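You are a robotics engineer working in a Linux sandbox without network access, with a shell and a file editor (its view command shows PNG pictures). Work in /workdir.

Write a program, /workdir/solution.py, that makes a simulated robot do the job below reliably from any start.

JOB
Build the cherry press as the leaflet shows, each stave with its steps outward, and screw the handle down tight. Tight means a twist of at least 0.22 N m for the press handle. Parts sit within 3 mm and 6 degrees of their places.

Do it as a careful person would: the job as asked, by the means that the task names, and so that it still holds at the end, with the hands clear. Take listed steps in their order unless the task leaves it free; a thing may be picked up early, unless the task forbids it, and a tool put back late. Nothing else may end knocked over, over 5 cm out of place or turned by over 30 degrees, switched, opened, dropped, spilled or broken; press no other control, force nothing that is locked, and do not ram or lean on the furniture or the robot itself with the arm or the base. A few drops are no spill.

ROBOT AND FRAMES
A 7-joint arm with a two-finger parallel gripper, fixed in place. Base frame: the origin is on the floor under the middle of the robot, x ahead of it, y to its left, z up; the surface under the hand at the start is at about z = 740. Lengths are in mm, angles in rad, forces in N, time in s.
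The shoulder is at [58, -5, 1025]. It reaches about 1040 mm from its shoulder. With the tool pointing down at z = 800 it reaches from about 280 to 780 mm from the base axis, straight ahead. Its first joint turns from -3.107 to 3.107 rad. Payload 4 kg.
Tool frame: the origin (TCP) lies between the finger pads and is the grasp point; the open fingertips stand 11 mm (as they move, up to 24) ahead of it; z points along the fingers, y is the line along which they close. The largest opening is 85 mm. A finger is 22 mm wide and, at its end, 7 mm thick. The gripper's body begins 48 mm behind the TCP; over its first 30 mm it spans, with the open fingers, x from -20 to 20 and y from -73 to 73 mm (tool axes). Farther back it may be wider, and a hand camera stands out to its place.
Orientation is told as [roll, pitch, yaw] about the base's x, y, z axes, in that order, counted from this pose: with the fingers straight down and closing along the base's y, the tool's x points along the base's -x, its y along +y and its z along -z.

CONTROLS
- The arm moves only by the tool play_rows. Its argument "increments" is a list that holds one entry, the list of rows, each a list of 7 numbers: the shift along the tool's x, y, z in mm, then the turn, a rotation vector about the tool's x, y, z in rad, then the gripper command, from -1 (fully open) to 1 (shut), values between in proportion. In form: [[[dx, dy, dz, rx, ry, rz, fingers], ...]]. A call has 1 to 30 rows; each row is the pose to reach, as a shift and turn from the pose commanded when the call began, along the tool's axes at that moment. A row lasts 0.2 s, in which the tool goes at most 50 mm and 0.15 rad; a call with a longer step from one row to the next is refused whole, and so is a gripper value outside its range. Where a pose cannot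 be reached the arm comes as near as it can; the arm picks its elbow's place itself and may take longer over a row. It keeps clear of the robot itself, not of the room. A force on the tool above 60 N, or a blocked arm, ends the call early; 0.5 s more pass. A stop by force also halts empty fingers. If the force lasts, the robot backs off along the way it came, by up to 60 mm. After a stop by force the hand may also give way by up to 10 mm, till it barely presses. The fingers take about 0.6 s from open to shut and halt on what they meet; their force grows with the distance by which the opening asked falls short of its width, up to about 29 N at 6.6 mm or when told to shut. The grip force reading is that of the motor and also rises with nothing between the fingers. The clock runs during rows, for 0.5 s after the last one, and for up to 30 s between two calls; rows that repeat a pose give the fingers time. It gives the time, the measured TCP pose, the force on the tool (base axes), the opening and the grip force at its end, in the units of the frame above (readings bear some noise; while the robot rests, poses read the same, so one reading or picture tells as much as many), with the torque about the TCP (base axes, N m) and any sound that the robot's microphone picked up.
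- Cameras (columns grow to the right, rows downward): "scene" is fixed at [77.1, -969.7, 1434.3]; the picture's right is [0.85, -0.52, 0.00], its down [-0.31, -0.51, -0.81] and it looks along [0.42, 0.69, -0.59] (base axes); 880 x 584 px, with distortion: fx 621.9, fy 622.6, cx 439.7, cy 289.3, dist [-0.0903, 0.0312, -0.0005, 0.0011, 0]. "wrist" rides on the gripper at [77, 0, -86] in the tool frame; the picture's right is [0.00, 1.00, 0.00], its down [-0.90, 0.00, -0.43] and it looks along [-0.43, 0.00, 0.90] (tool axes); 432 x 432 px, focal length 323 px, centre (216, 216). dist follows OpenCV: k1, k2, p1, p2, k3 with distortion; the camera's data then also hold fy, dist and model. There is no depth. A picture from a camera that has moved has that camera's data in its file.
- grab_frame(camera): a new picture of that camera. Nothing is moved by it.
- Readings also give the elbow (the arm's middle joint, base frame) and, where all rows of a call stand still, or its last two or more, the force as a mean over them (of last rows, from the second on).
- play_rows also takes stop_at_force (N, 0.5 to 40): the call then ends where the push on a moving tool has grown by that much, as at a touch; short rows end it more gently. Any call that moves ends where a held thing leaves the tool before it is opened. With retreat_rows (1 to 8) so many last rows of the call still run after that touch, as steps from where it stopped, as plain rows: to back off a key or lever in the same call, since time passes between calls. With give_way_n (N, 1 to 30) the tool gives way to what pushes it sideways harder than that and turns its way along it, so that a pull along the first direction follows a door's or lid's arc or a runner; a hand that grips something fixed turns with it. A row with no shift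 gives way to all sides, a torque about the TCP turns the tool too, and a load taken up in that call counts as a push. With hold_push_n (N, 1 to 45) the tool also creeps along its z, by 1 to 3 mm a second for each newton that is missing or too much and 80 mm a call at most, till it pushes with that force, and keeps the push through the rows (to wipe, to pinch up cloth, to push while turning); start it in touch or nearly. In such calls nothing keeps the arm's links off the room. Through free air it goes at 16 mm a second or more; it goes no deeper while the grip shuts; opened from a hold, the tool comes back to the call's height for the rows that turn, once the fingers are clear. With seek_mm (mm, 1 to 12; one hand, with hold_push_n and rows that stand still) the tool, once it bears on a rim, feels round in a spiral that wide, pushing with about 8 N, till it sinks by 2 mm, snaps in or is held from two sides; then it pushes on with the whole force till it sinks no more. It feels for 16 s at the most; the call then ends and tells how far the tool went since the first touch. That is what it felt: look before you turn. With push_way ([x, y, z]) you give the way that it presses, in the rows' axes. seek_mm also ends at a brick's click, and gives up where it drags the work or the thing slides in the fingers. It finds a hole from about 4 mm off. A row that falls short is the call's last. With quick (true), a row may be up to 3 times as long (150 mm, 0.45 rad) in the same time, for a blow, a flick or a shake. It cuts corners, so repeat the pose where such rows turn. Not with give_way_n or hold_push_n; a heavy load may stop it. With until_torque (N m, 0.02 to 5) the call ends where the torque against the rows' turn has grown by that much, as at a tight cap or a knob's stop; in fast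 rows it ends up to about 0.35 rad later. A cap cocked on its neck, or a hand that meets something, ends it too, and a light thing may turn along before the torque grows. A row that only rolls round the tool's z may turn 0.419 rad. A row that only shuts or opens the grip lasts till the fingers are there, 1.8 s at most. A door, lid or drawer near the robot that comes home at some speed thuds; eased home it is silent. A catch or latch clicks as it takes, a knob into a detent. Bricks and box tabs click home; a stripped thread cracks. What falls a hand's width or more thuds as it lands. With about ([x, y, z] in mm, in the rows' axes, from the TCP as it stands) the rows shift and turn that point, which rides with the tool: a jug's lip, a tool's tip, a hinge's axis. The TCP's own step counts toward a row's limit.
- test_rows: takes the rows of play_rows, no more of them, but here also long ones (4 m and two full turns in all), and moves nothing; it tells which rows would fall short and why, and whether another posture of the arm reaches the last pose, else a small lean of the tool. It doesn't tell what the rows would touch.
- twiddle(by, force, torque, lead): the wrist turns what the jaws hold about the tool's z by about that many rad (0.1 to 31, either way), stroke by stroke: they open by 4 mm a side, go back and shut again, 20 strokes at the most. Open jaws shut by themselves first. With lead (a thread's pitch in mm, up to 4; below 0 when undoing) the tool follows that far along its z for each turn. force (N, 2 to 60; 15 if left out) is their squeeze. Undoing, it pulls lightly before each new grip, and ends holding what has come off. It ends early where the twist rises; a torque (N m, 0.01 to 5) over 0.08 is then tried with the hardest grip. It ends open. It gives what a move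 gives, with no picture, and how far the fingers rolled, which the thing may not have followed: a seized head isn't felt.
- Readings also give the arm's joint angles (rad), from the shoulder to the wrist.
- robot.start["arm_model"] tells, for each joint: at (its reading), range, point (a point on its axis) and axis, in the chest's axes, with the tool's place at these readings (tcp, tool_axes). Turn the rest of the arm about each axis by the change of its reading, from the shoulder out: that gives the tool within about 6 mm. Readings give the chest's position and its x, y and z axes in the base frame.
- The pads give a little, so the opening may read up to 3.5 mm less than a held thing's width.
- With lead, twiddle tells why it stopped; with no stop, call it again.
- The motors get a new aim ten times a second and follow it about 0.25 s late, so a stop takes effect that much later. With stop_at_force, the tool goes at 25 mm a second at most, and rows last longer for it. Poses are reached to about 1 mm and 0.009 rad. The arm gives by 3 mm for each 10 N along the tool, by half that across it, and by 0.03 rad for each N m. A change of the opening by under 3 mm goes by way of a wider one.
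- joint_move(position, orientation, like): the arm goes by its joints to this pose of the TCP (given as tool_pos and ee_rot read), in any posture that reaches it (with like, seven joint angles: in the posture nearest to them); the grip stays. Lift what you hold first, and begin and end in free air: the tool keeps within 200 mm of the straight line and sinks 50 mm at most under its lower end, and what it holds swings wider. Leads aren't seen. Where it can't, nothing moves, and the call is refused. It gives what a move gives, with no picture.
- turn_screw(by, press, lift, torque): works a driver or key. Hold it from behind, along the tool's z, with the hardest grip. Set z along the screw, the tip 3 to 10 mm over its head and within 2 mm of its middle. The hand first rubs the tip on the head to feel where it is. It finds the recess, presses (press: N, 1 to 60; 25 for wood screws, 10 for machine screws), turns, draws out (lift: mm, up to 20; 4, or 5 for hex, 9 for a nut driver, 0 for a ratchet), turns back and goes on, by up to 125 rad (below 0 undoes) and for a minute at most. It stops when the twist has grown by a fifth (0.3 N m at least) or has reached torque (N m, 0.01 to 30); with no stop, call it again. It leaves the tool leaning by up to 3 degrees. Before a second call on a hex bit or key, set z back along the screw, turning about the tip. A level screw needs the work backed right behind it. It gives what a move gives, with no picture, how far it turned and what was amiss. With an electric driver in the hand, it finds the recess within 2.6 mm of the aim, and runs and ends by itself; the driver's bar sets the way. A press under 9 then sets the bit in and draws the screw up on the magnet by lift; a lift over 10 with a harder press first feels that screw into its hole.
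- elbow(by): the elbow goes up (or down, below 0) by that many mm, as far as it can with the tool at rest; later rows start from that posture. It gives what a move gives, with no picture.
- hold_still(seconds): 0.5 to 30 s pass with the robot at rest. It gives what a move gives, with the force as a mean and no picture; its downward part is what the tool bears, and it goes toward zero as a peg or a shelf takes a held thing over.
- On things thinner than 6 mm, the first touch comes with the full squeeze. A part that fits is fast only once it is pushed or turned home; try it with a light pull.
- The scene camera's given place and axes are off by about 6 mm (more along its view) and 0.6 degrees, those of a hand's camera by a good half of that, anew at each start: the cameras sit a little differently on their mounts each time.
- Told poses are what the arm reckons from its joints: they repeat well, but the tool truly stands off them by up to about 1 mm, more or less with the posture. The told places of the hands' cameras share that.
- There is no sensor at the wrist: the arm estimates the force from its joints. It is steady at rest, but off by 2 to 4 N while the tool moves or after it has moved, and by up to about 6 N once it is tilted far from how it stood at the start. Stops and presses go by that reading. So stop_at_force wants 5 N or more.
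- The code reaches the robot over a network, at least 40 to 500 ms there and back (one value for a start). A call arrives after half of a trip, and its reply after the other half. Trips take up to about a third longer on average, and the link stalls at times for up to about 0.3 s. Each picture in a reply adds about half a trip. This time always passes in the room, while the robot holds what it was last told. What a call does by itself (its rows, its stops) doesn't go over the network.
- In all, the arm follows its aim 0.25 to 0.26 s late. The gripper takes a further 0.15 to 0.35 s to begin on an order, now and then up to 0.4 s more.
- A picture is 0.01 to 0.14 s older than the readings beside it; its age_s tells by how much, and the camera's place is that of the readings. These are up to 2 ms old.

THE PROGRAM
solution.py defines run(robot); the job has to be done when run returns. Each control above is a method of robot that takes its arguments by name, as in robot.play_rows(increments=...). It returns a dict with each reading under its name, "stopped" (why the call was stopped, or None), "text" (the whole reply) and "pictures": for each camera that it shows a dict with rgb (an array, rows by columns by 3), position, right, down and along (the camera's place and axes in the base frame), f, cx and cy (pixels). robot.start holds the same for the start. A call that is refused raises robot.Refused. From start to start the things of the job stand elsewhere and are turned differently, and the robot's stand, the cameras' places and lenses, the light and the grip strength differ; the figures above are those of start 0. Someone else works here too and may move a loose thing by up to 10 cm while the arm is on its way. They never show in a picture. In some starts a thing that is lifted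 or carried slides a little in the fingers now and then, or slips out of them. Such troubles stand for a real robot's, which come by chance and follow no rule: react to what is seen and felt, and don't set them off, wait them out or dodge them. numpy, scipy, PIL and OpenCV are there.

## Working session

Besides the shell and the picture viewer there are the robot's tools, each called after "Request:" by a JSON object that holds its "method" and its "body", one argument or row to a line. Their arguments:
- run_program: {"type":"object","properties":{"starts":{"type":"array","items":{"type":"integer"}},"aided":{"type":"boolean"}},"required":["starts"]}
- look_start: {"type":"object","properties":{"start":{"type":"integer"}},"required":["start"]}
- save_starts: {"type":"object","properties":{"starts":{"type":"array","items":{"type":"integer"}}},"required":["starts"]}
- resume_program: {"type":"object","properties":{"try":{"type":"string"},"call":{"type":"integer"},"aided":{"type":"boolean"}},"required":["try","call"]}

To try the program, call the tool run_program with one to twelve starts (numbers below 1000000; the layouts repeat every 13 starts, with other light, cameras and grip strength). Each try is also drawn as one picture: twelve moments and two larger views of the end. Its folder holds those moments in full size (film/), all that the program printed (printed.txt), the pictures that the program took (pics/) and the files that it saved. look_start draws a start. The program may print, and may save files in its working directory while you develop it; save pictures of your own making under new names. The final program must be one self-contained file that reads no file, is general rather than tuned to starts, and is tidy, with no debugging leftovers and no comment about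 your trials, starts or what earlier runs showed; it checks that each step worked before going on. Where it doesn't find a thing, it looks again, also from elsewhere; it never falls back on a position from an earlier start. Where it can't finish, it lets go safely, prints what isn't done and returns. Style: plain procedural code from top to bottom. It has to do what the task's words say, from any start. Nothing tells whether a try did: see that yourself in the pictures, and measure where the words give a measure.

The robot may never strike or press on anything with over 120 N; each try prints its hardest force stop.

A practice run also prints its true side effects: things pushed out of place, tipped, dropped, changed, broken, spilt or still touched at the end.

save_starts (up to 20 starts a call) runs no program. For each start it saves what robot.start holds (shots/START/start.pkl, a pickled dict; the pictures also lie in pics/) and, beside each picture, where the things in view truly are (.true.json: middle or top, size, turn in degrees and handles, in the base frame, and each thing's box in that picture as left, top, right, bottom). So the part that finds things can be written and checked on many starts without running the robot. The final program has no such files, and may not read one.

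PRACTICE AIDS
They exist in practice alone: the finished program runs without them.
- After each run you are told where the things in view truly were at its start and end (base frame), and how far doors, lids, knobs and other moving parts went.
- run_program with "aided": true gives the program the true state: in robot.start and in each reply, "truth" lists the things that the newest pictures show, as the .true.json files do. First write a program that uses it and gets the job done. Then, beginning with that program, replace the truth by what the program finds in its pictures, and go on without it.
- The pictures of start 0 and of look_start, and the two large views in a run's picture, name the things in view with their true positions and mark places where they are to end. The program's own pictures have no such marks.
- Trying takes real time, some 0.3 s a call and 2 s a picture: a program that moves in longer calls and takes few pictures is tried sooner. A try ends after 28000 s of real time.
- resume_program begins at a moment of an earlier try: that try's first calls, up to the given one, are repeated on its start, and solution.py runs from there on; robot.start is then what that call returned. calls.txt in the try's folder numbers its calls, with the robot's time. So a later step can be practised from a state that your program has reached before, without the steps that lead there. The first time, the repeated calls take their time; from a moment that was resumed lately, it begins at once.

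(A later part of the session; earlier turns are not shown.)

```bash
cd /workdir && cat src/30_fitting.py src/40_arm.py
```

```text
# ---------------------------------------------------------------- fitting models to pictures

TOLD_MOUNT = frame((0, 1, 0), (-0.9026, 0, -0.4305), (-0.4305, 0, 0.9026), (77, 0, -86.1))
OPPONENT = np.array([[0.33, 0.33, 0.33], [1, -1, 0], [0.3, 0.3, -0.6]], np.float32)


def make_view(picture, opening=None):
    """A picture, its colours balanced on the table top. With an opening, it is the hand camera's."""
    rgb = picture["rgb"].astype(np.float32)
    few = rgb[::4, ::4].reshape(-1, 3)
    r, g, b = few.T
    green = few[(g * g > 1.22 * r * b) & (g > 0.92 * r) & (b > 0.58 * g) & (g > 60)]
    key = "scene gain" if opening is None else "hand gain"
    if len(green) > 400:
        S[key] = np.array(GREEN, np.float32) / np.median(green, axis=0)
    rgb *= S.get(key, 1)
    camera = frame(picture["right"], picture["down"], picture["along"], picture["position"])
    camera[:3, :3] = Rotation.from_matrix(camera[:3, :3]).as_matrix()
    return dict(rgb=rgb, tones=cv2.GaussianBlur(rgb @ OPPONENT.T, (0, 0), 0.6), opening=opening,
                pose=camera if opening is None else camera @ inverse(TOLD_MOUNT), dist=picture.get("dist"),
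                focal=np.array([picture["f"], picture.get("fy", picture["f"])]),
                centre=np.array([picture["cx"], picture["cy"]]) - 0.5)


def camera_of(view):
    return view["pose"] @ S["scene mount" if view["opening"] is None else "mount"]


def project(view, points):
    """Pixels of points, and whether they are in the picture."""
    local = apply(inverse(camera_of(view)), points)
    xy = local[..., :2] / np.maximum(local[..., 2:], 1.0)
    square = np.sum(xy ** 2, -1, keepdims=True)
    if view["dist"] is not None:
        k1, k2, p1, p2, k3 = view["dist"]
        radial = 1 + square * (k1 + square * (k2 + square * k3))
        xy = xy * (radial + 2 * (xy @ [p2, p1])[..., None]) + square * [p2, p1]
    pixels = xy * view["focal"] + view["centre"]
    size = np.array(view["rgb"].shape[1::-1])
    return pixels, (local[..., 2] > 20) & (square[..., 0] < 2) & np.all((pixels > 2) & (pixels < size - 3), -1)


def rays_through(view, pixels):
    """The hand camera's place, and its rays through some pixels."""
    camera = camera_of(view)
    return camera[:3, 3], np.c_[(pixels - view["centre"]) / view["focal"], np.ones(len(pixels))] @ camera[:3, :3].T


def sample(image, pixels):
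    """An image's values at a two-dimensional array of pixels."""
    return cv2.remap(image, np.clip(pixels, -9, 2000).astype(np.float32), None, cv2.INTER_LINEAR,
                     borderMode=cv2.BORDER_REPLICATE)


def fingers_in(view):
    """The fingers in a view, and what they carried past."""
    if view["opening"] is None or view.get("of fingers"):
        return []
    return [dict(kind="hand", pose=view["pose"], model=finger_model(round(view["opening"])))] + view.get("carried", [])


def trace(items, origin, rays):
    """What rays meet first: how far along, which of the things (-1 for none), and the colour to be expected."""
    reach, owner = np.full(len(rays), np.inf), np.full(len(rays), -1)
    colour = np.tile(np.array(GREEN) * 0.85, (len(rays), 1))
    ways = unit(rays)
    for k, item in enumerate(items):
        toward = middle_of(item) - origin
        near = np.flatnonzero(toward @ toward - (ways @ toward) ** 2 < item["model"]["radius"] ** 2)
        if len(near):
            at, normal, paint = cast(item, origin, rays[near])
            closer = at < reach[near]
            near = near[closer]
            reach[near], owner[near] = at[closer], k
            colour[near] = paint[closer] * np.clip(0.45 + 0.55 * normal[closer, 2:], 0.25, 1)
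    return reach, owner, colour


def visible_edges(item, view, others):
    """The edge points of a thing that should show in a view, with the change of tone across each."""
    model, T, camera = item["model"], item["pose"], camera_of(view)
    eye = camera[:3, 3]
    sight = apply(inverse(T), eye) - model["marks"]
    left, right = np.sum(sight * model["left"], 1) > 0, np.sum(sight * model["right"], 1) > 0
    sharp = np.sum(model["left"] * model["right"], 1) < 0.92
    points = apply(T, model["marks"])
    index = np.flatnonzero(((left != right) | (sharp & left)) & project(view, points)[1])
    if len(index) < 4:
        return None
    rays = points[index] - eye
    depth = rays @ camera[:3, 2]
    aside = unit(np.cross(rays, model["along"][index] @ T[:3, :3].T)) * (depth / view["focal"][0])[:, None]
    items = [item] + [other for other in others if other is not item] + fingers_in(view)
    reach, owner, colour = (np.split(a, 3) for a in trace(items, eye, np.vstack([rays, rays + aside, rays - aside])))
    change = (colour[1] - colour[2]) @ OPPONENT.T
    keep = (reach[0] > 1 - 0.8 / depth) & (length(change) > 9) & ((owner[1] == 0) | (owner[2] == 0))
    for k in (1, 2):
        keep &= (owner[k] == 0) | (reach[k] > 1 - 1.5 / depth)
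    if keep.sum() < 4:
        return None
    return dict(index=index[keep], change=change[keep], outward=(1.0 * (owner[2] == 0) - (owner[1] == 0))[keep])


def match_edges(item, view, edges, span):
    """Looks across each edge point, so many pixels far, for the like edge in the picture."""
    model, T = item["model"], item["pose"]
    points = apply(T, model["marks"][edges["index"]])
    pixels = project(view, points)[0]
    along = project(view, points + model["along"][edges["index"]] @ T[:3, :3].T)[0] - pixels
    tangent = unit(along)
    normal = np.c_[-tangent[:, 1], tangent[:, 0]]
    step = 0.5 if span < 5 else 1.0
    offsets = np.arange(-np.ceil(span / step) - 2, np.ceil(span / step) + 3) * step
    line = pixels[:, None] + offsets[:, None] * normal[:, None]
    tones = sum(sample(view["tones"], line + k * tangent[:, None]) for k in (-1.3, 0, 1.3)) / 3
    slope = (tones[:, 2:] - tones[:, :-2]) / (2 * step) * (140 / (tones[:, 1:-1, :1] + 40))
    if item["kind"] in SHINY:
        strength = length(slope)
    else:
        strength = np.maximum(np.einsum("nkc,nc->nk", slope, unit(edges["change"])), 0.15 * length(slope))
    before, here, after = strength[:, :-2], strength[:, 1:-1], strength[:, 2:]
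    offsets = offsets[2:-2]
    merit = np.where((here >= before) & (here > after), here * np.exp(-0.7 * (offsets / span) ** 2), 0)
    best = np.arange(len(points)), merit.argmax(1)
    bend = np.minimum(before[best] + after[best] - 2 * here[best], -1e-6)
    miss = offsets[best[1]] + step * np.clip(0.5 * (before[best] - after[best]) / bend, -0.5, 0.5)
    wanted = np.clip(0.12 * length(edges["change"]), 3, 7)
    found = np.clip((here[best] - 1.2) / wanted, 0, 1) * (merit[best] > 0)
    weight = np.minimum(length(along), 6) / 4 * np.clip(length(edges["change"]) / 35, 0, 1)
    return dict(edges, points=points, pixels=pixels, normal=normal, miss=miss, found=found, weight=weight)


def edge_equations(item, view, match, span):
    """Weighted linear equations for a small move of the thing (base axes) and of the camera (its own axes).

    Blur and glare make an outline fatter or thinner all round, so that is left out of them.
    """
    camera = camera_of(view)
    local = apply(inverse(camera), match["points"])
    pull = match["normal"] * view["focal"] / local[:, 2:]
    pull = np.c_[pull, -np.sum(pull * local[:, :2], 1) / local[:, 2]]
    world = pull @ camera[:3, :3].T
    rows = np.c_[world, np.cross(match["points"] - middle_of(item), world), -pull, -np.cross(local, pull),
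                 match["miss"], match["outward"]]
    scale = max(0.5, span / 3)
    weight = match["weight"] * match["found"] / (1 + (match["miss"] / scale) ** 2) ** 2 / scale ** 2
    square = rows.T @ (rows * weight[:, None])
    square -= np.outer(square[-1], square[-1]) / (square[-1, -1] + 6)
    return square[:12, :12], square[:12, 12]


def table_equations(item):
    """Equations that keep a thing from sinking into the table."""
    points = apply(item["pose"], item["model"]["hull"])
    points = points[points[:, 2] < TABLE - 0.3]
    rows = np.c_[points * 0 + [0, 0, 1], np.cross(points - middle_of(item), [0, 0, 1])]
    weight = 30 / max(1, len(points))
    return weight * rows.T @ rows, weight * rows.T @ (TABLE - 0.3 - points[:, 2])


def leeway(shifts, turns, axes=None):
    """How firmly a pose is believed: from the likely errors along and about some axes (else the base's)."""
    R = np.kron(np.eye(2), np.eye(3) if axes is None else axes[:3, :3])
    return R @ np.diag(1 / np.r_[shifts, turns] ** 2) @ R.T


FLAT = leeway((30, 30, 0.05), (1e-4, 1e-4, 0.5))
FREE = leeway((15, 15, 8), (0.2, 0.2, 0.3))
FIXED = leeway((1e-3, 1e-3, 1e-3), (1e-5, 1e-5, 1e-5))
MOUNT_LEEWAY = leeway((4, 4, 4), (0.01, 0.01, 0.01))


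def fit(items, views, spans, firmness=FLAT, others=(), mount=None):
    """Moves things, and the camera mount if one is named, until their edges lie on those in the views."""
    size = 6 * len(items) + 6
    prior = block_diag(*[item.get("firmness", firmness) for item in items], MOUNT_LEEWAY if mount else FIXED * 1e4)
    moved = np.zeros(size)
    scene = list(items) + [other for other in others if all(other is not item for item in items)]
    for span in spans:
        pairs = [(k, view, visible_edges(item, view, scene)) for k, item in enumerate(items) for view in views]
        for _ in range(3):
            A, b = prior.copy(), -prior @ moved
            for k, view, edges in pairs:
                if edges is not None:
                    square, side = edge_equations(items[k], view, match_edges(items[k], view, edges, span), span)
                    own = np.r_[6 * k:6 * k + 6, size - 6:size]
                    A[np.ix_(own, own)] += square
                    b[own] += side
            for k, item in enumerate(items):
                square, side = table_equations(item)
                A[6 * k:6 * k + 6, 6 * k:6 * k + 6] += square
                b[6 * k:6 * k + 6] += side
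            change = np.linalg.solve(A, b)
            moved += change
            for item, step in zip(items, change.reshape(-1, 6)):
                item["pose"] = shift(*step[:3]) @ about(middle_of(item), turn(*step[3:])) @ item["pose"]
            if mount:
                S[mount] = S[mount] @ shift(*change[-6:-3]) @ turn(*change[-3:])


def support(item, views, others=()):
    """How much of a thing's edges is found in the views just where it should be, and how much should show."""
    seen = due = 0.0
    for view in views:
        edges = visible_edges(item, view, others)
        if edges is not None:
            match = match_edges(item, view, edges, 2.5)
            seen += np.sum(match["weight"] * match["found"] * np.exp(-(match["miss"] / 1.5) ** 2))
            due += match["weight"].sum()
    return seen, due


# ---------------------------------------------------------------- the arm

JOINT_LOW = np.array([-2.6, -0.9, 0.16, -2.7, 0.28, -2.97])  # joints 1, 2, 4, 5, 6, 7; joint 3 stays at zero
JOINT_HIGH = np.array([2.6, 1.75, 2.42, 2.7, 1.97, 2.97])
DOWN = frame((-1, 0, 0), (0, 1, 0), (0, 0, -1))


def learn_arm(start):
    points = np.array(start["arm_model"]["point"] + [start["arm_model"]["tcp"]]) + start["chest position"]
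    S["shoulder"] = np.r_[points[0, :2], points[1, 2]]
    S["links"] = length(points[[3, 5, 7]] - points[[1, 3, 5]])


def joints_for(T, slack=0.0):
    """The posture with the elbow up that reaches a tool pose, or None."""
    upper, fore, hand = S["links"]
    wrist = T[:3, 3] - hand * T[:3, 2] - S["shoulder"]
    cosine = (wrist @ wrist - upper ** 2 - fore ** 2) / (2 * upper * fore)
    if abs(cosine) >= 1 or np.hypot(*wrist[:2]) < 170 - 200 * slack:
        return None
    elbow, base = np.arccos(cosine), heading(wrist)
    lift = np.arctan2(np.hypot(*wrist[:2]), wrist[2]) - np.arctan2(fore * np.sin(elbow), upper + fore * cosine)
    M = (turn(z=base) @ turn(y=lift + elbow))[:3, :3].T @ T[:3, :3]
    q = np.array([base, lift, elbow, -heading(M[:, 2]), np.arccos(np.clip(M[2, 2], -1, 1)), heading(M[2])])
    return q if np.all((q > JOINT_LOW - slack) & (q < JOINT_HIGH + slack)) else None


def pose_for(q):
    """Tool pose, elbow and wrist for a posture."""
    upper, fore, hand = S["links"]
    elbow = shift(*S["shoulder"]) @ turn(z=q[0]) @ turn(y=q[1]) @ shift(z=upper)
    wrist = elbow @ turn(y=q[2]) @ shift(z=fore)
    return wrist @ turn(z=-q[3]) @ turn(y=q[4]) @ turn(z=PI - q[5]) @ shift(z=hand), elbow[:3, 3], wrist[:3, 3]


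def strain(q):
    """Grows as a posture nears the end of a joint."""
    return np.sum(np.maximum(0, 1 - np.minimum(q - JOINT_LOW, JOINT_HIGH - q) / 0.3) ** 2)


def joints_now():
    return np.delete(S["reply"]["joint angles"], 2)


def note(reply):
    T = shift(*reply["tool_pos"])
    T[:3, :3] = Rotation.from_euler("xyz", reply["ee_rot"]).as_matrix()
    S.update(reply=reply, tool=T @ DOWN, opening=reply["grip_width"])
    return reply


def play(poses, **options):
    """Takes the tool through poses, one to a row. Tells whether it got to the end unhindered."""
    for first in range(0, len(poses), 30):
        steps = [inverse(S["aim"]) @ T for T in poses[first:first + 30]]
        rows = [[*map(float, D[:3, 3]), *map(float, rotation_vector(D)), S["fingers"]] for D in steps]
        reply = note(S["robot"].play_rows(increments=[rows], **options))
        S["aim"] = poses[first + len(rows) - 1]
        gap, angle = difference(S["tool"], S["aim"])
        if reply["stopped"] or gap > 3 + 0.6 * length(reply["force"]) or angle > 0.03 + 0.05 * length(reply["moment"]):
            S["aim"] = S["tool"]
            return False
    return True


def paced(poses, speed=1.0):
    """Rows along a fine chain of poses, starting and ending gently."""
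    effort = [max(gap / 43, angle / 0.118, 1e-6) for gap, angle in map(difference, poses, poses[1:])]
    done = np.r_[0, np.cumsum(effort)] / speed
    for count in itertools.count(1):
        steps = np.minimum(1, 0.35 * np.minimum(np.arange(count) + 1, count - np.arange(count)))
        if steps.sum() >= done[-1]:
            break
    rows = []
    for place in np.interp(np.cumsum(steps) / steps.sum() * done[-1], done, np.arange(len(poses))):
        k = min(int(place), len(poses) - 2)
        D = inverse(poses[k]) @ poses[k + 1]
        rows.append(poses[k] @ shift(*D[:3, 3] * (place - k)) @ turn(*rotation_vector(D) * (place - k)))
    return rows


def glide(T, speed=1.0, **options):
    """A straight move of the tool."""
    return play(paced([S["aim"], T], speed), **options)


def aim_fingers(opening):
    S["fingers"] = float(np.clip(1 - opening / 42.5, -1, 1))


def set_fingers(opening):
    aim_fingers(opening)
    play([S["aim"]] * 2)


def snapshot():
    view = make_view(S["robot"].grab_frame(camera="wrist")["pictures"]["wrist"], S["opening"])
    S["tool"] = view["pose"]
    return view


def scene_view():
    return make_view(S["robot"].grab_frame(camera="scene")["pictures"]["scene"])
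```

```bash
cd /workdir && cat src/50_paths.py src/65_knowing.py
```

```text
# ---------------------------------------------------------------- keeping clear

def cloud_without(*left_out):
    """Points on everything that stands on the table, but for some things."""
    skins = [apply(item["pose"], skin_of(item["kind"])) for item in things_without(*left_out)]
    return np.vstack([S["clutter"]] + skins)


def things_without(*left_out):
    return [item for item in S["things"] if all(item is not other for other in left_out)]


def gap_to(model, T, cloud, far, mirrored=False):
    """Least distance from points to a model at a pose, or to it and its mirror image in y; no more than far."""
    local = T[:3, :3].T @ cloud.T - (T[:3, 3] @ T[:3, :3])[:, None]
    if mirrored:
        local[1] = np.abs(local[1])
    for k in (2, 0, 1):
        local = local[:, (local[k] > model["low"][k] - far) & (local[k] < model["high"][k] + far)]
    return min(far, distance_to(model, local.T).min()) if local.size else far


def lowest(model, T):
    """Height of a model's lowest point over the table."""
    return (model["hull"] @ T[2, :3]).min() + T[2, 3] - TABLE


def hand_gap(T, opening, cloud, far=25.0):
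    return gap_to(hand_model(round(opening)), T, cloud, far, True)


def hand_height(T, opening):
    model = hand_model(round(opening))
    return min(lowest(model, T), lowest(model, T @ np.diag([1, -1, 1, 1])))


def arm_gap(q, cloud):
    """Least distance of the forearm from the table and from what stands high on it."""
    _, elbow, wrist = pose_for(q)
    high = cloud[cloud[:, 2] > min(elbow[2], wrist[2]) - 90] - wrist
    share = np.clip(high @ (elbow - wrist) / S["links"][1] ** 2, 0, 1)
    return min(length(high - share[:, None] * (elbow - wrist)).min(initial=999), wrist[2] - TABLE) - 65


def clearance(q, cloud):
    """Least distance of the arm, the hand and what it holds from everything else, up to 25 mm.

    Height over the table counts for less, so that they also pass over a part that has been moved unseen.
    """
    T = pose_for(q)[0]
    gaps = [hand_gap(T, S["opening"], cloud), 0.43 * hand_height(T, S["opening"]), arm_gap(q, cloud)]
    if S["held"]:
        model, pose = S["held"]["model"], T @ S["in hand"]
        gaps += [gap_to(model, pose, cloud, 25.0), 0.5 * lowest(model, pose)]
    return min(gaps)


def inside_table(points):
    """How far points are inside the table's outline."""
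    return -(np.asarray(points)[..., :2] @ S["outline"][:, :2].T + S["outline"][:, 2]).max(-1)


def raised(q, height, cloud):
    """A posture that holds the tool so much higher, moved aside as far as a clear way there takes; in a list, if any."""
    T = pose_for(q)[0]
    offsets = sorted(itertools.product((0, -40, -80, 60, -130, -200, 120, -280), (0, 70, -70, 140, -140)), key=length)
    for outward, aside in offsets:
        higher = joints_for(shift(*apply(turn(z=q[0]), (outward, aside, height))) @ T, 0.04)
        if higher is not None and np.abs(higher - q).max() < 1.8 and is_clear([q, higher], cloud):
            return [higher]
    return []


def is_clear(corners, cloud):
    postures = chain(corners)[1:]
    return all(clearance(q, cloud) > 18 for k in range(5) for q in postures[k::5])


def chain(corners):
    """Close postures along straight lines between some."""
    legs = [np.linspace(a, b, int(np.abs(b - a) @ [35, 35, 28, 16, 18, 8] / 1.5) + 2)[1:]
            for a, b in zip(corners, corners[1:])]
    return np.vstack([corners[0]] + legs)


def route_cost(corners):
    """Short routes are best, and those that carry a part low, over the table and not over the press."""
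    postures = chain(corners)
    cost = len(postures) + 3.0 * len(corners)
    if S["held"]:
        places = np.array([apply(pose_for(q)[0] @ S["in hand"], S["held"]["model"]["middle"]) for q in postures[::3]])
        cost += 20 * np.sum(inside_table(places) < 40) + np.sum(places[:, 2] - TABLE) / 150
        cost += 20 * np.sum(ramp(length(places[:, :2] - S["pan"]["pose"][:2, 3]), 190, 110))
    return cost


def free_air(T, cloud, opening=None):
    """The nearest pose with room all round, also for that opening, to which a clear straight move leads from T."""
    def room_at(P, slack):
        q = joints_for(P, slack)
        return -999 if q is None else clearance(q, cloud)

    def can_open(P):
        return opening is None or min(hand_gap(P, opening, cloud), hand_height(P, opening)) > 10

    first, up, back = room_at(T, 0.5), np.array([0, 0, 1.0]), -T[:3, 2]
    if first > 23 and can_open(T):
        return T
    sides = [up + share * turn(z=k * PI / 4)[:3, 0] for share in (0.5, 1.5, 6) for k in range(8)]
    best = np.inf, None
    for way in map(unit, [up, up + back, back] + sides):
        cost = 0
        for far in range(8, 180, 8):
            P = shift(*far * way) @ T
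            room = room_at(P, 0.1)
            cost += 32 - room
            if room < min(0.7 * first, first - 1.5) or cost > best[0]:
                break
            if room > 23 and can_open(P):
                best = cost, P
                break
    return best[1]


def back_out(opening=None):
    """Takes the hand into free air, and there sets the fingers if an opening is given."""
    out = free_air(S["aim"], cloud_without(), opening)
    if out is None:
        report("no way out")
        out = shift(z=60) @ S["aim"] @ shift(z=-40)
    clear = out is S["aim"] or glide(out, 0.45)
    if opening is not None and abs(opening - S["opening"]) > 1:
        set_fingers(opening)
    return clear


def find_route(start, goal, cloud):
    """Postures between which the arm can go straight, from one to another in free air."""
    if not S["held"] and is_clear([start, goal], cloud):
        return [start, goal]
    ups, downs = ([[]] + [raised(q, height, cloud) for height in (50, 110, 190, 290)] for q in (start, goal))
    routes = [[start, *up, *down, goal] for up in ups for down in downs]
    for up, down in zip(ups, downs):
        a, b = (up or [start])[0], (down or [goal])[0]
        for outward, height in ((0, 0), (90, 0), (-90, 0), (-170, 0), (0, 60), (-90, 150)):
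            half = pose_for((a + b) / 2)[0]
            half[:3, 3] = (pose_for(a)[0][:3, 3] + pose_for(b)[0][:3, 3]) / 2
            middle = joints_for(shift(*outward * unit(half[:2, 3]), height) @ half)
            if middle is not None:
                routes.append([start, *up, middle, *down, goal])
    return next((corners for corners in sorted(routes, key=route_cost) if is_clear(corners, cloud)), None)


def swing_to(q):
    """Goes straight to a posture by the joints. Tells whether it got there, or None if that is refused."""
    T = pose_for(q)[0]
    angles = Rotation.from_matrix((T @ DOWN)[:3, :3]).as_euler("xyz")
    try:
        note(S["robot"].joint_move(position=T[:3, 3].tolist(), orientation=angles.tolist(),
                                   like=np.insert(q, 2, 0).tolist()))
    except S["robot"].Refused as why:
        report("refused", str(why)[:200])
        return None
    arrived = not S["reply"]["stopped"] and difference(S["tool"], T)[0] < 3
    S["aim"] = T if arrived else S["tool"]
    return arrived


def go_leg(a, b):
    """Goes from one posture to another. Long legs go by the joints, because rows would let the elbow wander."""
    if np.abs(b - a)[[0, 3, 5]].max() < 0.3:
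        return play(paced([S["aim"]] + [pose_for(q)[0] for q in chain([a, b])[1:]], 0.8))
    first, half, last = (pose_for(q)[0][:3, 3] for q in (a, (a + b) / 2, b))
    plain = np.abs(b - a).max() < 2.4 and length(half - (first + last) / 2) < 150 and half[2] > min(first[2], last[2]) - 25
    arrived = swing_to(b) if plain else None
    return go_leg(a, (a + b) / 2) and go_leg((a + b) / 2, b) if arrived is None else arrived


def posture_now():
    q = joints_for(S["tool"], 0.5)
    if q is None:
        return joints_now()
    return joints_now() + wrap(q - joints_now())


def travel(T):
    """Takes the tool to a pose by a clear route. Tells whether it got there."""
    cloud = cloud_without()
    entry = free_air(T, cloud)
    if entry is None or not back_out():
        report("no entry", entry is None)
        return False
    corners = find_route(posture_now(), joints_for(entry, 0.5), cloud)
    if corners is None:
        report("no route")
        return False
    return all(go_leg(a, b) for a, b in zip(corners, corners[1:])) and (entry is T or glide(T, 0.45))


# ---------------------------------------------------------------- choosing views

def share_in_sight(points, eye, others):
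    return np.mean(trace(others, eye, points - eye)[0] > 0.98)


def look_at(points, distance, slant, earlier=(), ignore=(), twist=0.0):
    """Takes a picture of some points from about that distance and that slant, unlike the earlier views.

    With twist, the hand is also to be turned unlike in those. Gives None where no view is to be had.
    """
    points = np.atleast_2d(points)
    target, here, options = points.mean(0), posture_now(), []
    old_ways = [unit(camera_of(view)[:3, 3] - target) for view in earlier]
    others = [item for item in things_without(*ignore) if apply(item["pose"], item["model"]["hull"])[:, 2].max() > 795]
    to_tool = turn(x=-0.08) @ inverse(S["mount"])
    for lean, side in [(0, 0)] + list(itertools.product((14, 27, 40, 52), range(0, 360, 30))):
        way = turn(-lean * DEG * np.sin(side * DEG), lean * DEG * np.cos(side * DEG))
        cost = abs(lean - slant) / 22 + sum(6 * max(0, 1 - length(way[:3, 2] - old) / 0.6) for old in old_ways)
        cost += 8 * (1 - share_in_sight(points, target + distance * way[:3, 2], others))
        for extra, roll in itertools.product((0, 50, 110, 200), range(0, 360, 30)):
            T = shift(*target) @ way @ shift(z=distance + extra) @ turn(z=roll * DEG) @ DOWN @ to_tool
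            q = joints_for(T)
            if q is not None:
                alike = sum(max(0, 1 - difference(T, view["pose"])[1] / 1.5) for view in earlier) if twist else 0
                options.append((cost + extra / 45 + strain(q) + 0.5 * length(q - here) + twist * alike, T, q))
    cloud, tries = cloud_without(), 0
    for _, T, q in sorted(options, key=lambda option: option[0]):
        if clearance(q, cloud) >= 25 and hand_height(T, S["opening"]) > 60:
            if travel(T):
                view = snapshot()
                return dict(view, carried=[thing(S["held"]["kind"], view["pose"] @ S["in hand"])] if S["held"] else [])
            tries += 1
            if tries == 3:
                break
    return None


# ---------------------------------------------------------------- keeping track of the table

def begin(robot):
    S.clear()
    S.update(robot=robot, mount=TOLD_MOUNT, fingers=-1.0, held=None, tight=False, things=[], clutter=np.zeros((0, 3)))
    S["scene mount"] = np.eye(4)
    note(robot.start)
    S["aim"] = S["tool"]
    learn_arm(robot.start)
    glide(shift(z=max(5, 1120 - S["tool"][2, 3])) @ S["tool"])
    for height in (45, 0, 100):
        T = shift(z=height) @ survey_pose(heading(S["tool"][:2, 3] - S["shoulder"][:2]), False)
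        if swing_to(joints_for(T)):
            break


def built():
    return [item for item in S["things"] if "seat" in item]


def loose(kind=None):
    return [item for item in S["things"] if "seat" not in item and item["kind"] in ([kind] if kind else KIT)]


def forget(item):
    S["things"] = things_without(item)


def set_pose(item, pose):
    """Notes a thing's new pose; what is built in goes along with the pan."""
    item["pose"] = pose
    for part in built():
        part["pose"] = S["pan"]["pose"] @ part["seat"]


def landmarks(item):
    """A few points spread over a thing."""
    skin = skin_of(item["kind"])
    points = apply(item["pose"], skin[::len(skin) // 25])
    return points - points.mean(0) + middle_of(item)


def look_around(points, distance, slants, ignore=(), twist=0.0):
    """Pictures of some points from different sides, one for each slant."""
    views = []
    for slant in slants:
        view = look_at(points, distance, slant, views, ignore, twist)
        views += [view] if view else []
    return views


def is_at(item, pose):
    """Tells whether a part, as it was seen, fills a place that it cannot sink below."""
    model = item["model"]
    offset = middle_of(item) - apply(pose, model["middle"])
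    corners = apply(inverse(pose) @ shift(*-offset) @ item["pose"], model["hull"])
    return length(offset[:2]) < 3 and -5 < offset[2] < 2.5 and distance_to(model, corners).max() < 0.075 * model["radius"]


def claim_seat(item, seen):
    """Counts a part as built in if it has been seen in one of the places that are due. Tells whether it is."""
    for target in press_goals(item["kind"]):
        if item["kind"] != "handle" and seen["edges"] > 0.42 and is_at(seen, target["pose"]):
            item.update(seat=target["seat"], pose=target["pose"])
    return "seat" in item


def calibrate(views):
    """Finds the hand camera's true mount, and the way the pan is turned, from views with the hand turned every way.

    The fingertips count too: they are what all the views have in common.
    """
    pan, aloft = S["pan"], shift(z=2000)
    close = look_around(apply(pan["pose"], cylinder(70, 60, 80, 8)), 270, (27, 27, 14, 40, 27), [pan], twist=6)
    common = views[0] | {"tones": np.median([view["tones"] for view in close + views], 0), "pose": aloft, "of fingers": True}
    sure = [item for item in S["things"] if item["edges"] > 0.7 and abs(lowest(item["model"], item["pose"])) < 0.2]
    sure = [pan] + [item for item in sure if item["kind"] in ("rack", "wide hoop", "block", "plunger")]
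    fit(sure, close + views, (5, 3), FLAT, S["things"], "mount")
    turns = [pan["pose"] @ turn(z=angle * DEG) for angle in range(0, 360, 15)]
    pan.update(best_fit("pan", turns, close[2:] + views_of(middle_of(pan), views, 1), things_without(pan), FLAT))
    tips = dict(kind="hand", pose=aloft, model=fingertip_model(), firmness=FIXED)
    fit(sure + [tips], close + views + 20 * [common], (7, 3, 2, 2), FLAT, S["things"], "mount")


def take_stock(offset=0.0):
    """Surveys the table and finds all that is not built in yet. Tells whether the pan and rack were found."""
    back_out(85)
    scene, *views = survey(offset)
    first = "rack" not in S
    if first:
        map_table([scene] + views)
        S["things"] = []
        for kind in ("pan", "rack"):
            item = find(kind, views, S["table middle"], S["table half"], S["things"])
            if item is None:
                return False
            S[kind] = item
            S["things"].append(item)
            fit(S["things"], views, (8, 6, 4, 3, 2), mount="mount")
            judge(item, views, S["things"])
    S["things"] = things_without(*loose())
    missing = list(KIT)
    for item in built():
        missing.remove(item["kind"])
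    for kind in missing:
        item = find(kind, views, S["table middle"], S["table half"], S["things"])
        S["things"] += [item] if item else []
    if first:
        fit(S["things"], [scene], (12, 8, 5, 3), FIXED, mount="scene mount")
    map_clutter([scene] + views)
    if first:
        calibrate(views)
    return True


def inspect(item):
    """Looks closely at a loose part and those around it. Tells whether the part is still about."""
    kind, place, views = item["kind"], middle_of(item), []
    back_out(max(48, S["opening"]))
    for slant in (20, 35, 35):
        view = look_at(landmarks(item), 140 + 1.3 * item["model"]["radius"], slant, views, [item])
        views += [view] if view else []
        if len(views) < 2:
            continue
        others = things_without(item)
        fresh = bed_down(best_fit(kind, [item["pose"]], views, others, FREE), views, others)
        if claim_seat(item, fresh):
            return True
        if fresh["edges"] < GOOD[kind]:
            again = find_anyhow(kind, views, place, 130, others)
            report("again", fresh, again)
            fresh = again if again and again["edges"] > fresh["edges"] and again["merit"] > fresh["merit"] else fresh
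        if not is_real(fresh):
            forget(item)
            return False
        moved = length(middle_of(fresh) - middle_of(item))
        item.update(fresh)
        if claim_seat(item, fresh) or fresh["edges"] >= GOOD[kind] and moved < 25:
            break
    if len(views) >= 2:
        review_neighbours(item, views)
        look_for_strays(views, middle_of(item), 110)
    return True


def review_neighbours(item, views):
    """Brings the places of the loose parts that these views show up to date."""
    for other in loose():
        shown = [view for view in views if project(view, landmarks(other))[1].all()]
        if other is item or len(shown) < 2 or support(other, shown, S["things"])[1] < 60:
            continue
        rest = things_without(other)
        fresh = best_fit(other["kind"], [other["pose"]], shown, rest, FREE)
        if fresh["edges"] < 0.5:
            other["edges"] = fresh["edges"]
            fresh = find(other["kind"], views, middle_of(other), 130, rest)
        if fresh and fresh["edges"] > 0.6:
            other.update(bed_down(fresh, shown, rest))


def look_for_strays(views, centre, half):
    """Looks in some views for the parts that are missing or in doubt."""
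    for kind in dict.fromkeys(KIT):
        weakest = min(loose(kind), key=lambda item: item["edges"], default=None)
        missing = sum(item["kind"] == kind for item in S["things"]) < KIT.count(kind)
        if missing or weakest and weakest["edges"] < 0.55:
            stray = find(kind, views, centre, half, S["things"])
            if stray and stray["edges"] > 0.6:
                S["things"] = things_without(None if missing else weakest) + [stray]


def relocate(fixture):
    """Finds the pan or the rack again after it has been moved."""
    kind, views = fixture["kind"], look_around(landmarks(fixture), 380, (14, 27, 27), [fixture])
    others = things_without(fixture, *built() * (kind == "pan"))
    if len(views) >= 2:
        found = [best_fit(kind, [fixture["pose"]], views, things_without(fixture), FLAT),
                 find(kind, views, middle_of(fixture), 150, others)]
        set_pose(fixture, max(filter(None, found), key=lambda item: item["edges"])["pose"])
        report("relocate", kind, [item and item["edges"] for item in found], middle_of(fixture))


def recover(kind, place):
    """Looks for a lost part around a place, then in and around the pan."""
    back_out(70)
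    for centre in (place, S["pan"]["pose"][:3, 3]):
        points = cylinder(50, 20, 100, 6) + (centre[0], centre[1], TABLE)
        views = look_around(points, 290, (0, 35, 35), S["things"])
        item = find_anyhow(kind, views, centre, 180, S["things"]) if len(views) >= 2 else None
        report("recover", kind, centre, item)
        if item and item["edges"] > 0.5:
            S["things"].append(dict(item, moved=True))
            return


def check_press():
    """Looks at the press from all round. Parts that are plainly out of place count as loose again."""
    views = look_around(apply(S["pan"]["pose"], cylinder(60, 80, 190, 6)), 260, (27, 40, 40), S["things"])
    pan = thing("pan", S["pan"]["pose"])
    fit([pan], views, (5, 3, 2), leeway((3, 3, 0.05), (1e-4, 1e-4, 0.03)), things_without(S["pan"]))
    set_pose(S["pan"], pan["pose"])
    for item in built():
        others, seen = things_without(item), thing(item["kind"], item["pose"])
        if support(item, views, others)[1] > 60:
            fit([seen], views, (4, 2.5, 2), leeway((1, 1, 1), (0.02, 0.02, 0.02)), others)
            report("check", judge(seen, views, others), support(item, views, others)[1], middle_of(seen) - middle_of(item), is_at(seen, item["pose"]))
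            if judge(seen, views, others)["edges"] < 0.3 or not is_at(seen, item["pose"]):
                report("redo", item)
                del item["seat"]
```

```bash
cd /workdir && cat src/70_grasps.py src/75_pushes.py
```

```text
# ---------------------------------------------------------------- choosing grasps

LEANS = (-60, -50, -40, -32, -25, -20, -10, 0, 10, 20, 25, 32, 40, 50, 60)
MOVE, DEAD_END = 2.5, 20.0  # the costs of one more move, and of a stop from which no way leads on


def grip(name, axes, width, face, spots):
    """A way to hold a part: the pads close along y of these axes on a face (x0, x1, z0, z1), best at one of the spots."""
    x, z = np.meshgrid(np.arange(face[0] + 0.5, face[1]), np.arange(face[2] + 0.5, face[3]))
    spread = [np.linspace(a + 3, b - 3, int((b - a) / 17) + 2) if b - a > 20 else [(a + b) / 2] for a, b in (face[:2], face[2:])]
    return dict(name=name, axes=axes, width=width, spots=spots, anywhere=list(itertools.product(*spread)),
                face=np.c_[x.ravel(), 0 * x.ravel(), z.ravel()], flat=min(x.shape) > 4,
                full=min(face[1] - face[0], 12) * min(face[3] - face[2], 14))


@functools.cache
def grips_of(kind):
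    around = [turn(z=angle * DEG) for angle in range(0, 180, 15)]
    if kind == "stave":
        return [grip("width", turn(z=PI / 2), 34, (0, 11.5, 11, 100), [(6, 66), (6, 54), (6, 42), (6, 26), (5, 84)]),
                grip("top", shift(y=5), 10, (-14, 14, 76, 103), [(0, 95), (-3, 95), (3, 95)]),
                grip("middle", shift(y=7), 14, (-14, 14, 31, 76), [(0, 62), (0, 50)])]
    if kind.endswith("hoop"):
        r = 66.5 if kind == "wide hoop" else 62.5
        return ([grip("lug", turn(z=angle), 6.8, (r, r + 24, 0, 16), [(r + 14, 8), (r + 16.5, 8), (r + 19, 8)])
                 for angle in (0, PI)]
                + [grip("wall", turn(z=angle * DEG) @ shift(y=r - 2), 4.5, (-6, 6, 0, 16), [(0, 8)])
                   for angle in range(0, 360, 30)])
    if kind == "plunger":
        return [grip("stem", axes, 38, (-2, 2, 20, 100), [(0, 86), (0, 60)]) for axes in around]
    if kind == "block":
        return [grip("width", UPRIGHT, 36, (-42, 42, 0, 16), [(0, 8), (-20, 8), (20, 8)]),
                grip("faces", shift(z=8) @ ON_SIDE, 16, (-42, 42, -18, 18), [(0, 0), (-25, 0), (25, 0)])]
    if kind == "collar":
        return ([grip("rim", axes, 34, (-2, 2, 0, 12), [(0, 6)]) for axes in around]
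                + [grip("faces", shift(z=6) @ ON_SIDE, 12, (-14, 14, -14, 14), [(0, 0)])])
    bar = [shift(z=24.3) @ turn(x=angle * DEG) for angle in range(0, 180, 15)]
    return ([grip("hub", UPRIGHT, 30, (-2, 2, 0, 32), [(0, 17)])]
            + [grip("askew", turn(z=angle * DEG), 30, (-2, 2, 0, 32), [(0, 17)]) for angle in (-22.5, 22.5)]
            + [grip("bar", axes, 9.6, (-47, 47, -2, 2), [(-31, 0), (31, 0)]) for axes in bar])


def grasps_of(item, awkward=False):
    """The ways in which the arm could reach a part's grips over the bare table, with a cost for each.

    The awkward ones hold it anywhere on a face, with just the fingertips if need be.
    """
    grasps, floor = [], lowest(item["model"], item["pose"])
    floor += 2 if floor < 4 else 3.2
    for way in grips_of(item["kind"]):
        axes = item["pose"] @ way["axes"]
        across, tip, face = axes[:3, 1], fingertip(way["width"]), apply(axes, way["face"])
        if abs(across[2]) > 0.72:
            continue
        down = unit(across * across[2] - [0, 0, 1])
        spots = [(x, z, 8, 0.25 * rank) for rank, (x, z) in enumerate(way["spots"])]
        if awkward:
            spots = [(x, z, depth, 2) for x, z in way["anywhere"] for depth in (7, 1)]
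        for side, (x, z, depth, cost), lean in itertools.product((1, -1), spots, LEANS):
            T = frame(np.cross(side * across, down), side * across, down, apply(axes, (x, 0, z)))
            T = T @ turn(y=lean * DEG) @ shift(z=depth - tip)
            T = shift(*down * max(0, floor - hand_height(T, way["width"])) / down[2]) @ T
            q = joints_for(T)
            if q is None:
                continue
            local = apply(inverse(T), face)
            bearing = np.sum((np.abs(local[:, 0]) < 11) & (local[:, 2] < tip) & (local[:, 2] > tip - 37)) / way["full"]
            if bearing > 0.3:
                cost += 3 * max(0, 0.9 - bearing) + strain(q) + (lean / 60) ** 4 + 2 * abs(across[2])
                grasps.append(dict(way=way, tool=T, posture=q, hold=inverse(T) @ item["pose"], cost=cost))
    return sorted(grasps, key=lambda grasp: grasp["cost"])


def way_out(T, opening, cloud, room):
    """A clear shift by which the open hand can leave a pose, and come to it."""
    up, back, inward = np.array([0, 0, 1.0]), -T[:3, 2], np.r_[unit((S["shoulder"] - T[:3, 3])[:2]), 0]
    for far, way in itertools.product((45, 32), (up + back, back, up, up + back + inward, up + inward)):
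        poses = [shift(*unit(way) * step) @ T for step in np.linspace(far + 4, 8, 5)]
        if all(joints_for(P, 0.05) is not None and hand_gap(P, opening, cloud, 5) >= room for P in poses):
            return far * unit(way)
    return None


def hand_fits(T, width, cloud, own, widest):
    """An opening and a way out that keep the hand clear of everything around a grip, or None."""
    if hand_gap(T, width + 2, own, 5) < -0.7 or arm_gap(joints_for(T), cloud) < 10 or hand_gap(T, width, cloud, 5) < 1.5:
        return None
    for spare, room in ((widest, 3), (min(widest, 13), 2.5), (8, 1.5), (5.5, 0.8)):
        if hand_gap(T, width + spare, cloud, 5) >= room:
            way = way_out(T, width + spare, np.vstack([cloud, own]), min(room, 1.5))
            if way is not None:
                return dict(opening=width + spare, way=way, cost=0 if room > 2 else 3 / room)
    return None


def lift_path(item, T, cloud):
    """Shifts that take a part up from where it lies, first drawing it out from under the pan if need be."""
    away = np.r_[unit((middle_of(item) - S["pan"]["pose"][:3, 3])[:2]), 0]
    inward = np.r_[unit((S["shoulder"] - T[:3, 3])[:2]), 0]
    up, touch = np.array([0, 0, 1.0]), min(0, gap_to(item["model"], item["pose"], cloud, 5) - 1)
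    paths = [[45 * up], [20 * up, 45 * up + 15 * inward]]
    paths += [[h * up, h * up + far * way, 50 * up + far * way]
              for far in (25, 50, 85, 125) for h in (21, 5) for way in (away, unit(-T[:3, 2] * (1, 1, 0)))]
    for path in paths:
        steps = np.vstack([np.linspace(a, b, int(length(b - a) / 12) + 2)[1:] for a, b in zip([0 * up] + path, path)])
        if all(joints_for(shift(*d) @ T) is not None and hand_gap(shift(*d) @ T, 30, cloud, 5) > 0
               and gap_to(item["model"], shift(*d) @ item["pose"], cloud, 5) > min(touch, -2.5 if d[2] < 22 else 0)
               for d in steps):
            return path
    return None


def check_grasp(item, grasp, cloud):
    """Tells whether a grasp can be made among the other things without pinching any of them, and notes how."""
    if "lift" not in grasp:
        T, width = grasp["tool"], grasp["way"]["width"]
        beside = np.abs(apply(inverse(T), cloud)) - (11, width / 2 + 3, fingertip(width))
        spare = length(np.maximum(beside, 0)).min(initial=99)
        entry = spare > 1.5 and hand_fits(T, width, cloud, apply(item["pose"], skin_of(item["kind"])), 20)
        grasp["lift"] = entry and lift_path(item, T, cloud)
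        if entry:
            grasp["entry"] = dict(entry, cost=entry["cost"] + 0.4 * max(0, 9 - spare))
    return bool(grasp["lift"])


def goal(seat, drop, rule, fixture, onward=()):
    """A place for a part, in a fixture's axes: it is let down into it by drop; rule prices the ways of holding it.

    From a place that is only a stop on the way, the part has to go on to one of the onward goals.
    """
    target = dict(seat=seat, pose=fixture["pose"] @ seat if fixture else seat, drop=drop, rule=rule, fixture=fixture)
    return dict(target, onward=onward) if onward else dict(target, later=0)


def onward_cost(kind, target, cloud):
    """What it takes to go on from a stop."""
    if "later" not in target:
        item = thing(kind, target["pose"])
        plan = plan_move(item, grasps_of(item), target["onward"], cloud)
        target["later"] = min(plan["cost"] + MOVE if plan else 99, DEAD_END + tilt_of(target["pose"]))
    return target["later"]


def around(cloud, point):
    """The points that the hand or forearm might touch while it works at a place."""
    return cloud[(np.abs(cloud[:, :2] - point[:2]).max(1) < 170 + 2 * (cloud[:, 2] - TABLE))]


def delivery_cost(way, hold, target, start):
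    """The cost of bringing a part that is held like this from a posture to a goal, or None where that is out of reach."""
    lean = np.arccos(min(1, max(-1, -hold[2, :3] @ target["pose"][2, :3])))
    cost = target["rule"](way, hold, lean) if lean < 78 * DEG else None
    if cost is None:
        return None
    T = target["pose"] @ inverse(hold)
    low = joints_for(T)
    high = None if low is None else joints_for(shift(z=target["drop"] + 25) @ T)
    if way["name"] == "hub" and target["fixture"] and high is not None:
        cost += max(0, 1 - low[5])  # the wrist needs room to turn
    return None if high is None else cost + strain(low) + strain(high) + 0.15 * length(low - start)


def check_delivery(kind, way, hold, target, cloud):
    """How the hand gets away again after bringing a part to a goal, or None where it has no room."""
    T = target["pose"] @ inverse(hold)
    if hand_height(T, way["width"]) < -1:
        return None
    if "near" not in target:
        target["near"] = around(cloud, target["pose"][:3, 3])
    if any(hand_gap(shift(z=z) @ T, way["width"], target["near"], 5) < 1.5 for z in np.arange(8, target["drop"] + 25, 12)):
        return None
    leave = hand_fits(T, way["width"], target["near"], apply(target["pose"], skin_of(kind)), 14)
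    return leave and dict(leave, cost=leave["cost"] + onward_cost(kind, target, cloud))


def plan_move(item, grasps, goals, cloud, limit=99.0):
    """The cheapest grasp and goal that take a part from where it is to one of the goals in one go."""
    near, pairs, usable = around(cloud, middle_of(item)), [], 0
    for grasp in grasps:
        if len(goals) > 30 and (usable > 40 or not check_grasp(item, grasp, near)):
            continue
        usable += 1
        for target in goals:
            cost = delivery_cost(grasp["way"], grasp["hold"], target, grasp["posture"])
            if cost is not None:
                pairs.append((grasp["cost"] + cost, grasp, target))
    best, checks, hope = dict(cost=limit), 0, 0
    for cost, grasp, target in sorted(pairs, key=lambda pair: pair[0]):
        if cost + hope >= best["cost"] or checks > 200:
            break
        if check_grasp(item, grasp, near) and cost + grasp["entry"]["cost"] + target.get("later", 0) < best["cost"]:
            checks += 1
            leave = check_delivery(item["kind"], grasp["way"], grasp["hold"], target, cloud)
            if leave and cost + grasp["entry"]["cost"] + leave["cost"] < best["cost"]:
                best = dict(cost=cost + grasp["entry"]["cost"] + leave["cost"], grasp=grasp, goal=target, goals=goals)
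                hope = min(target["later"], (MOVE + 0.5 if target["fixture"] else 2 * MOVE + 2.5) + 0.05 * checks)
    return best if "grasp" in best else None


# ---------------------------------------------------------------- where the parts belong

STAVE_FOOT = 51.0  # height of a seated stave's tip over the table
THREAD_START, HANDLE_FOOT = 203.5, 194.0  # heights of the handle's underside before and after screwing
LEAD = 1.5 / (2 * PI)  # of the spindle, mm a radian
TWIST = 0.55  # N m; above the 0.22 asked for by more than the reading's noise


def rule_for_rack(way, hold, lean):
    """Best held with the hand half way over and the tenon in the camera's sight."""
    return (max(0, lean - 45 * DEG) / (22 * DEG)) ** 2 + (1.5 if hold[0, 2] > 0 else 0)


def rule_for_table(way, hold, lean):
    return (lean / (55 * DEG)) ** 4


def rule_for_socket(way, hold, lean):
    """By the top, with the hand leaning aside from the spindle."""
    if way["name"] != "top" or lean > 42 * DEG:
        return None
    return ((lean - 26 * DEG) / (12 * DEG)) ** 2 + (1.5 if hold[0, 2] > 0 else 0)


def rule_for_hoop(way, hold, lean):
    """By a lug, with the hand leaning outward and the camera over the hoop."""
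    if way["name"] != "lug" or hold[0, 3] < 0 or hold[0, 2] < 0 or lean > 55 * DEG:
        return None
    return ((lean - 38 * DEG) / (15 * DEG)) ** 2


def rule_for_spindle(way, hold, lean):
    return (lean / (25 * DEG)) ** 2 if lean < 42 * DEG else None


def rule_for_handle(way, hold, lean):
    return 0.0 if way["name"] == "hub" and lean < 5 * DEG else None


def rack_goals(cloud):
    """The rack's free slots. From some a stave can go to the pan at once, from others only to a better slot."""
    rack, sockets, goals = S["rack"], press_goals("stave"), []
    above = apply(inverse(rack["pose"]), cloud[cloud[:, 2] > TABLE + 20])[:, :2]
    for (x, y), angle in itertools.product(RACK_SLOTS, (0, PI)):
        if not np.any(np.all(np.abs(above - (x, y)) < (22, 15), 1)):
            goals.append(goal(shift(x, y, 7) @ turn(z=angle) @ shift(y=-9), 11, rule_for_rack, rack, sockets))
    good = [target for target in goals if onward_cost("stave", target, cloud) < DEAD_END]
    return good + [goal(target["seat"], 11, rule_for_rack, rack, good or sockets) for target in goals if target["later"] >= DEAD_END]


def table_goals(item, cloud, onward):
    """Free places well within reach at which a part can be laid down."""
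    kind, grid = item["kind"], grid_over(S["table middle"], S["table half"], 15).reshape(-1, 3)
    room = np.minimum(cKDTree(cloud[:, :2]).query(grid[:, :2])[0], inside_table(grid) - 25) - item["model"]["radius"]
    reach = length(grid[:, :2] - S["shoulder"][:2])
    cost = ((reach - 560) / 130) ** 2 - np.minimum(room, 60) / 40 + length(grid - middle_of(item)) / 350 + 99 * (room < 10)
    rests = RESTS.get(kind, [UPRIGHT])[:1 if kind != "stave" and tilt_of(item["pose"]) < 1 else None]
    goals = []
    for _ in range(4):
        place = grid[cost.argmin()]
        if cost.min() < 50:
            goals += [goal(laid(kind, rest, place, yaw * DEG), 0, rule_for_table, None, onward)
                      for rest in rests for yaw in range(0, 360, 30)]
        cost[length(grid - place) < 80] = 99
    return goals


def plan_for(item):
    """The next move for a loose part: into the press, else into the rack, else to a better place on the table."""
    cloud, plan = cloud_without(item), None
    for awkward in (False, True):
        grasps, goals = grasps_of(item, awkward), press_goals(item["kind"])
        if not any(check_grasp(item, grasp, around(cloud, middle_of(item))) for grasp in grasps):
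            continue
        plan = plan_move(item, grasps, goals, cloud)
        if plan is None and item["kind"] == "stave":
            goals = rack_goals(cloud)
            plan = plan_move(item, grasps, goals, cloud, DEAD_END)
        if plan is None or plan["cost"] > (3 if item["kind"] == "stave" else 2) * MOVE + 0.5:
            plan = plan_move(item, grasps, table_goals(item, cloud, goals), cloud, plan["cost"] if plan else 99) or plan
        if plan:
            break
    return plan


def press_goals(kind):
    """Where the next part of a kind belongs, by the leaflet."""
    pan, done = S["pan"], [item["seat"] for item in built() if item["kind"] == kind]
    if kind == "stave":
        seats = [turn(z=k * PI / 4) @ shift(0, BASKET, STAVE_FOOT) for k in range(0, 8, 2 if len(done) < 4 else 1)]
        return [goal(seat, 11, rule_for_socket, pan) for seat in seats
                if all(difference(seat, other)[0] > 15 for other in done)]
    if kind.endswith("hoop"):
        step = 31 if kind == "wide hoop" else 76
        return [goal(shift(z=STAVE_FOOT + step) @ turn(z=angle), 107 - step, rule_for_hoop, pan) for angle in (0, PI)]
    height = {"plunger": 50, "block": 150 + 16 * len(done), "collar": 182, "handle": THREAD_START}[kind]
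    angles = (90 * len(done), 90 * len(done) + 180) if kind == "block" else range(0, 360, 30)
    rule = rule_for_handle if kind == "handle" else rule_for_spindle
    return [goal(shift(z=height) @ turn(z=angle * DEG), SPINDLE_TOP - height, rule, pan) for angle in angles]


# ---------------------------------------------------------------- pushing a part that cannot be gripped

def pushed(item, point, way, far):
    """The poses that a part goes through on the table as a point of it is pushed along, 5 mm apart."""
    poses, middle = [item["pose"]], middle_of(item)
    for k in range(far // 5):
        arm = (point + 5 * k * way - middle) * (1, 1, 0)
        spin = np.cross(arm, 5 * way)[2] / ((0.55 * item["model"]["radius"]) ** 2 + arm @ arm)
        step = shift(*5 * way) @ about(point + 5 * k * way, turn(z=spin))
        poses.append(step @ poses[-1])
        middle = apply(step, middle)
    return [pose for pose in poses if difference(pose, poses[0])[1] < 62 * DEG]


def push_start(point, way, far, cloud, own):
    """A pose of the shut hand, just behind a point of a part, from which it can push that far, and its cost."""
    bearings = [heading(point - S["shoulder"])]
    if length((point - S["pan"]["pose"][:3, 3])[:2]) < 150:
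        bearings += [heading(S["pan"]["pose"][:3, 3] - point), heading(way)]
    for lean, bearing, roll in itertools.product((0, 20, 32, 44, 52, 59), bearings, (0, None, PI / 2, -PI / 2)):
        attitude = turn(z=bearing) @ turn(y=-lean * DEG) @ turn(z=(heading(way) - bearing if roll is None else roll) + PI)
        for back in (14, 20, 27, 36):
            T = shift(*point - back * way) @ attitude @ DOWN @ shift(z=-fingertip(0))
            T = shift(z=3.5 - hand_height(T, 0)) @ T
            if joints_for(T) is None or apply(T, (0, 0, fingertip(0)))[2] > TABLE + 15:
                break
            if hand_gap(T, 0, own, 5) < 2.5:
                continue
            line = [shift(*way * step) @ T for step in np.arange(0, far + 10, 8)]
            if all(joints_for(P) is not None and hand_gap(P, 0, cloud, 5) > 1.5 for P in line):
                entry = way_out(T, 0, np.vstack([cloud, own]), 1.5)
                if entry is not None:
                    return dict(tool=T, entry=entry, cost=(lean / 50) ** 2)
            break
    return None


def plan_push(item):
    """The push that leaves a part easiest to grip."""
    middle, own = middle_of(item), apply(item["pose"], skin_of(item["kind"]))
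    cloud, firm = around(cloud_without(item), middle), around(cloud_without(*loose()), middle)
    options = []
    for angle, share in itertools.product(range(0, 360, 30), (0.12, 0.3, 0.5, 0.7, 0.88)):
        way, aside = turn(z=angle * DEG + heading(item["pose"][:, 2 if item["kind"] == "stave" else 0]))[:3, :2].T
        lane = own[np.abs(own @ aside - (own @ aside).min() - share * np.ptp(own @ aside)) < 8]
        point = lane[lane @ way < (lane @ way).min() + 2].mean(0)
        poses = pushed(item, point, way, 100)
        gaps = np.array([[gap_to(item["model"], pose, points, 20) for points in (firm, cloud)] for pose in poses])
        jammed = np.logical_or.accumulate(gaps < np.minimum(gaps[0], 0) - 2.5)
        for count in {min(len(poses) - 1, most) for most in (4, 8, 14, 20)}:
            place = apply(poses[count], item["model"]["middle"])
            if not jammed[count, 0] and inside_table(place) > min(45, inside_table(middle)):
                cost = 3 * jammed[count, 1] - gaps[count, 1] / 15 + ((length((place - S["shoulder"])[:2]) - 560) / 150) ** 2
                cost += count / 15 + max(0, 160 - length((place - S["pan"]["pose"][:3, 3])[:2])) / 10
                options.append((cost, point, way, 5 * count, poses[count]))
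    best, checks = dict(cost=99), 0
    for cost, point, way, far, pose in sorted(options, key=lambda option: option[0]):
        start = cost < best["cost"] and checks < 60 and push_start(point, way, far, cloud, own)
        if start:
            checks += 1
            later = thing(item["kind"], pose)
            usable = (grasp for grasp in grasps_of(later) if check_grasp(later, grasp, cloud))
            cost += start["cost"] + DEAD_END / (1 + len(list(itertools.islice(usable, 8)))) - DEAD_END / 9
            if cost < best["cost"]:
                best = dict(start, cost=cost, way=way, far=far, pose=pose)
    return best if "way" in best else None


def nudge(item):
    """Pushes a part along the table with the shut fingers."""
    push = plan_push(item) if lowest(item["model"], item["pose"]) < 10 else None
    report("push", push and (push["cost"], push["way"], push["far"]))
    if push is None:
        return
    T = push["tool"]
    back_out(0)
    if travel(shift(*push["entry"]) @ T):
        if creep([(shift(*8 * unit(push["entry"])) @ T, 5), (T, 3)], 8):
            if creep([(shift(*(push["far"] + 5) * push["way"]) @ T, 5)], 10):
                item["pose"] = push["pose"]
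            glide(shift(*-4 * push["way"]) @ S["aim"], 0.3)
        glide(shift(*(push["entry"] + (0, 0, 45)) / 2) @ S["aim"], 0.4)
```

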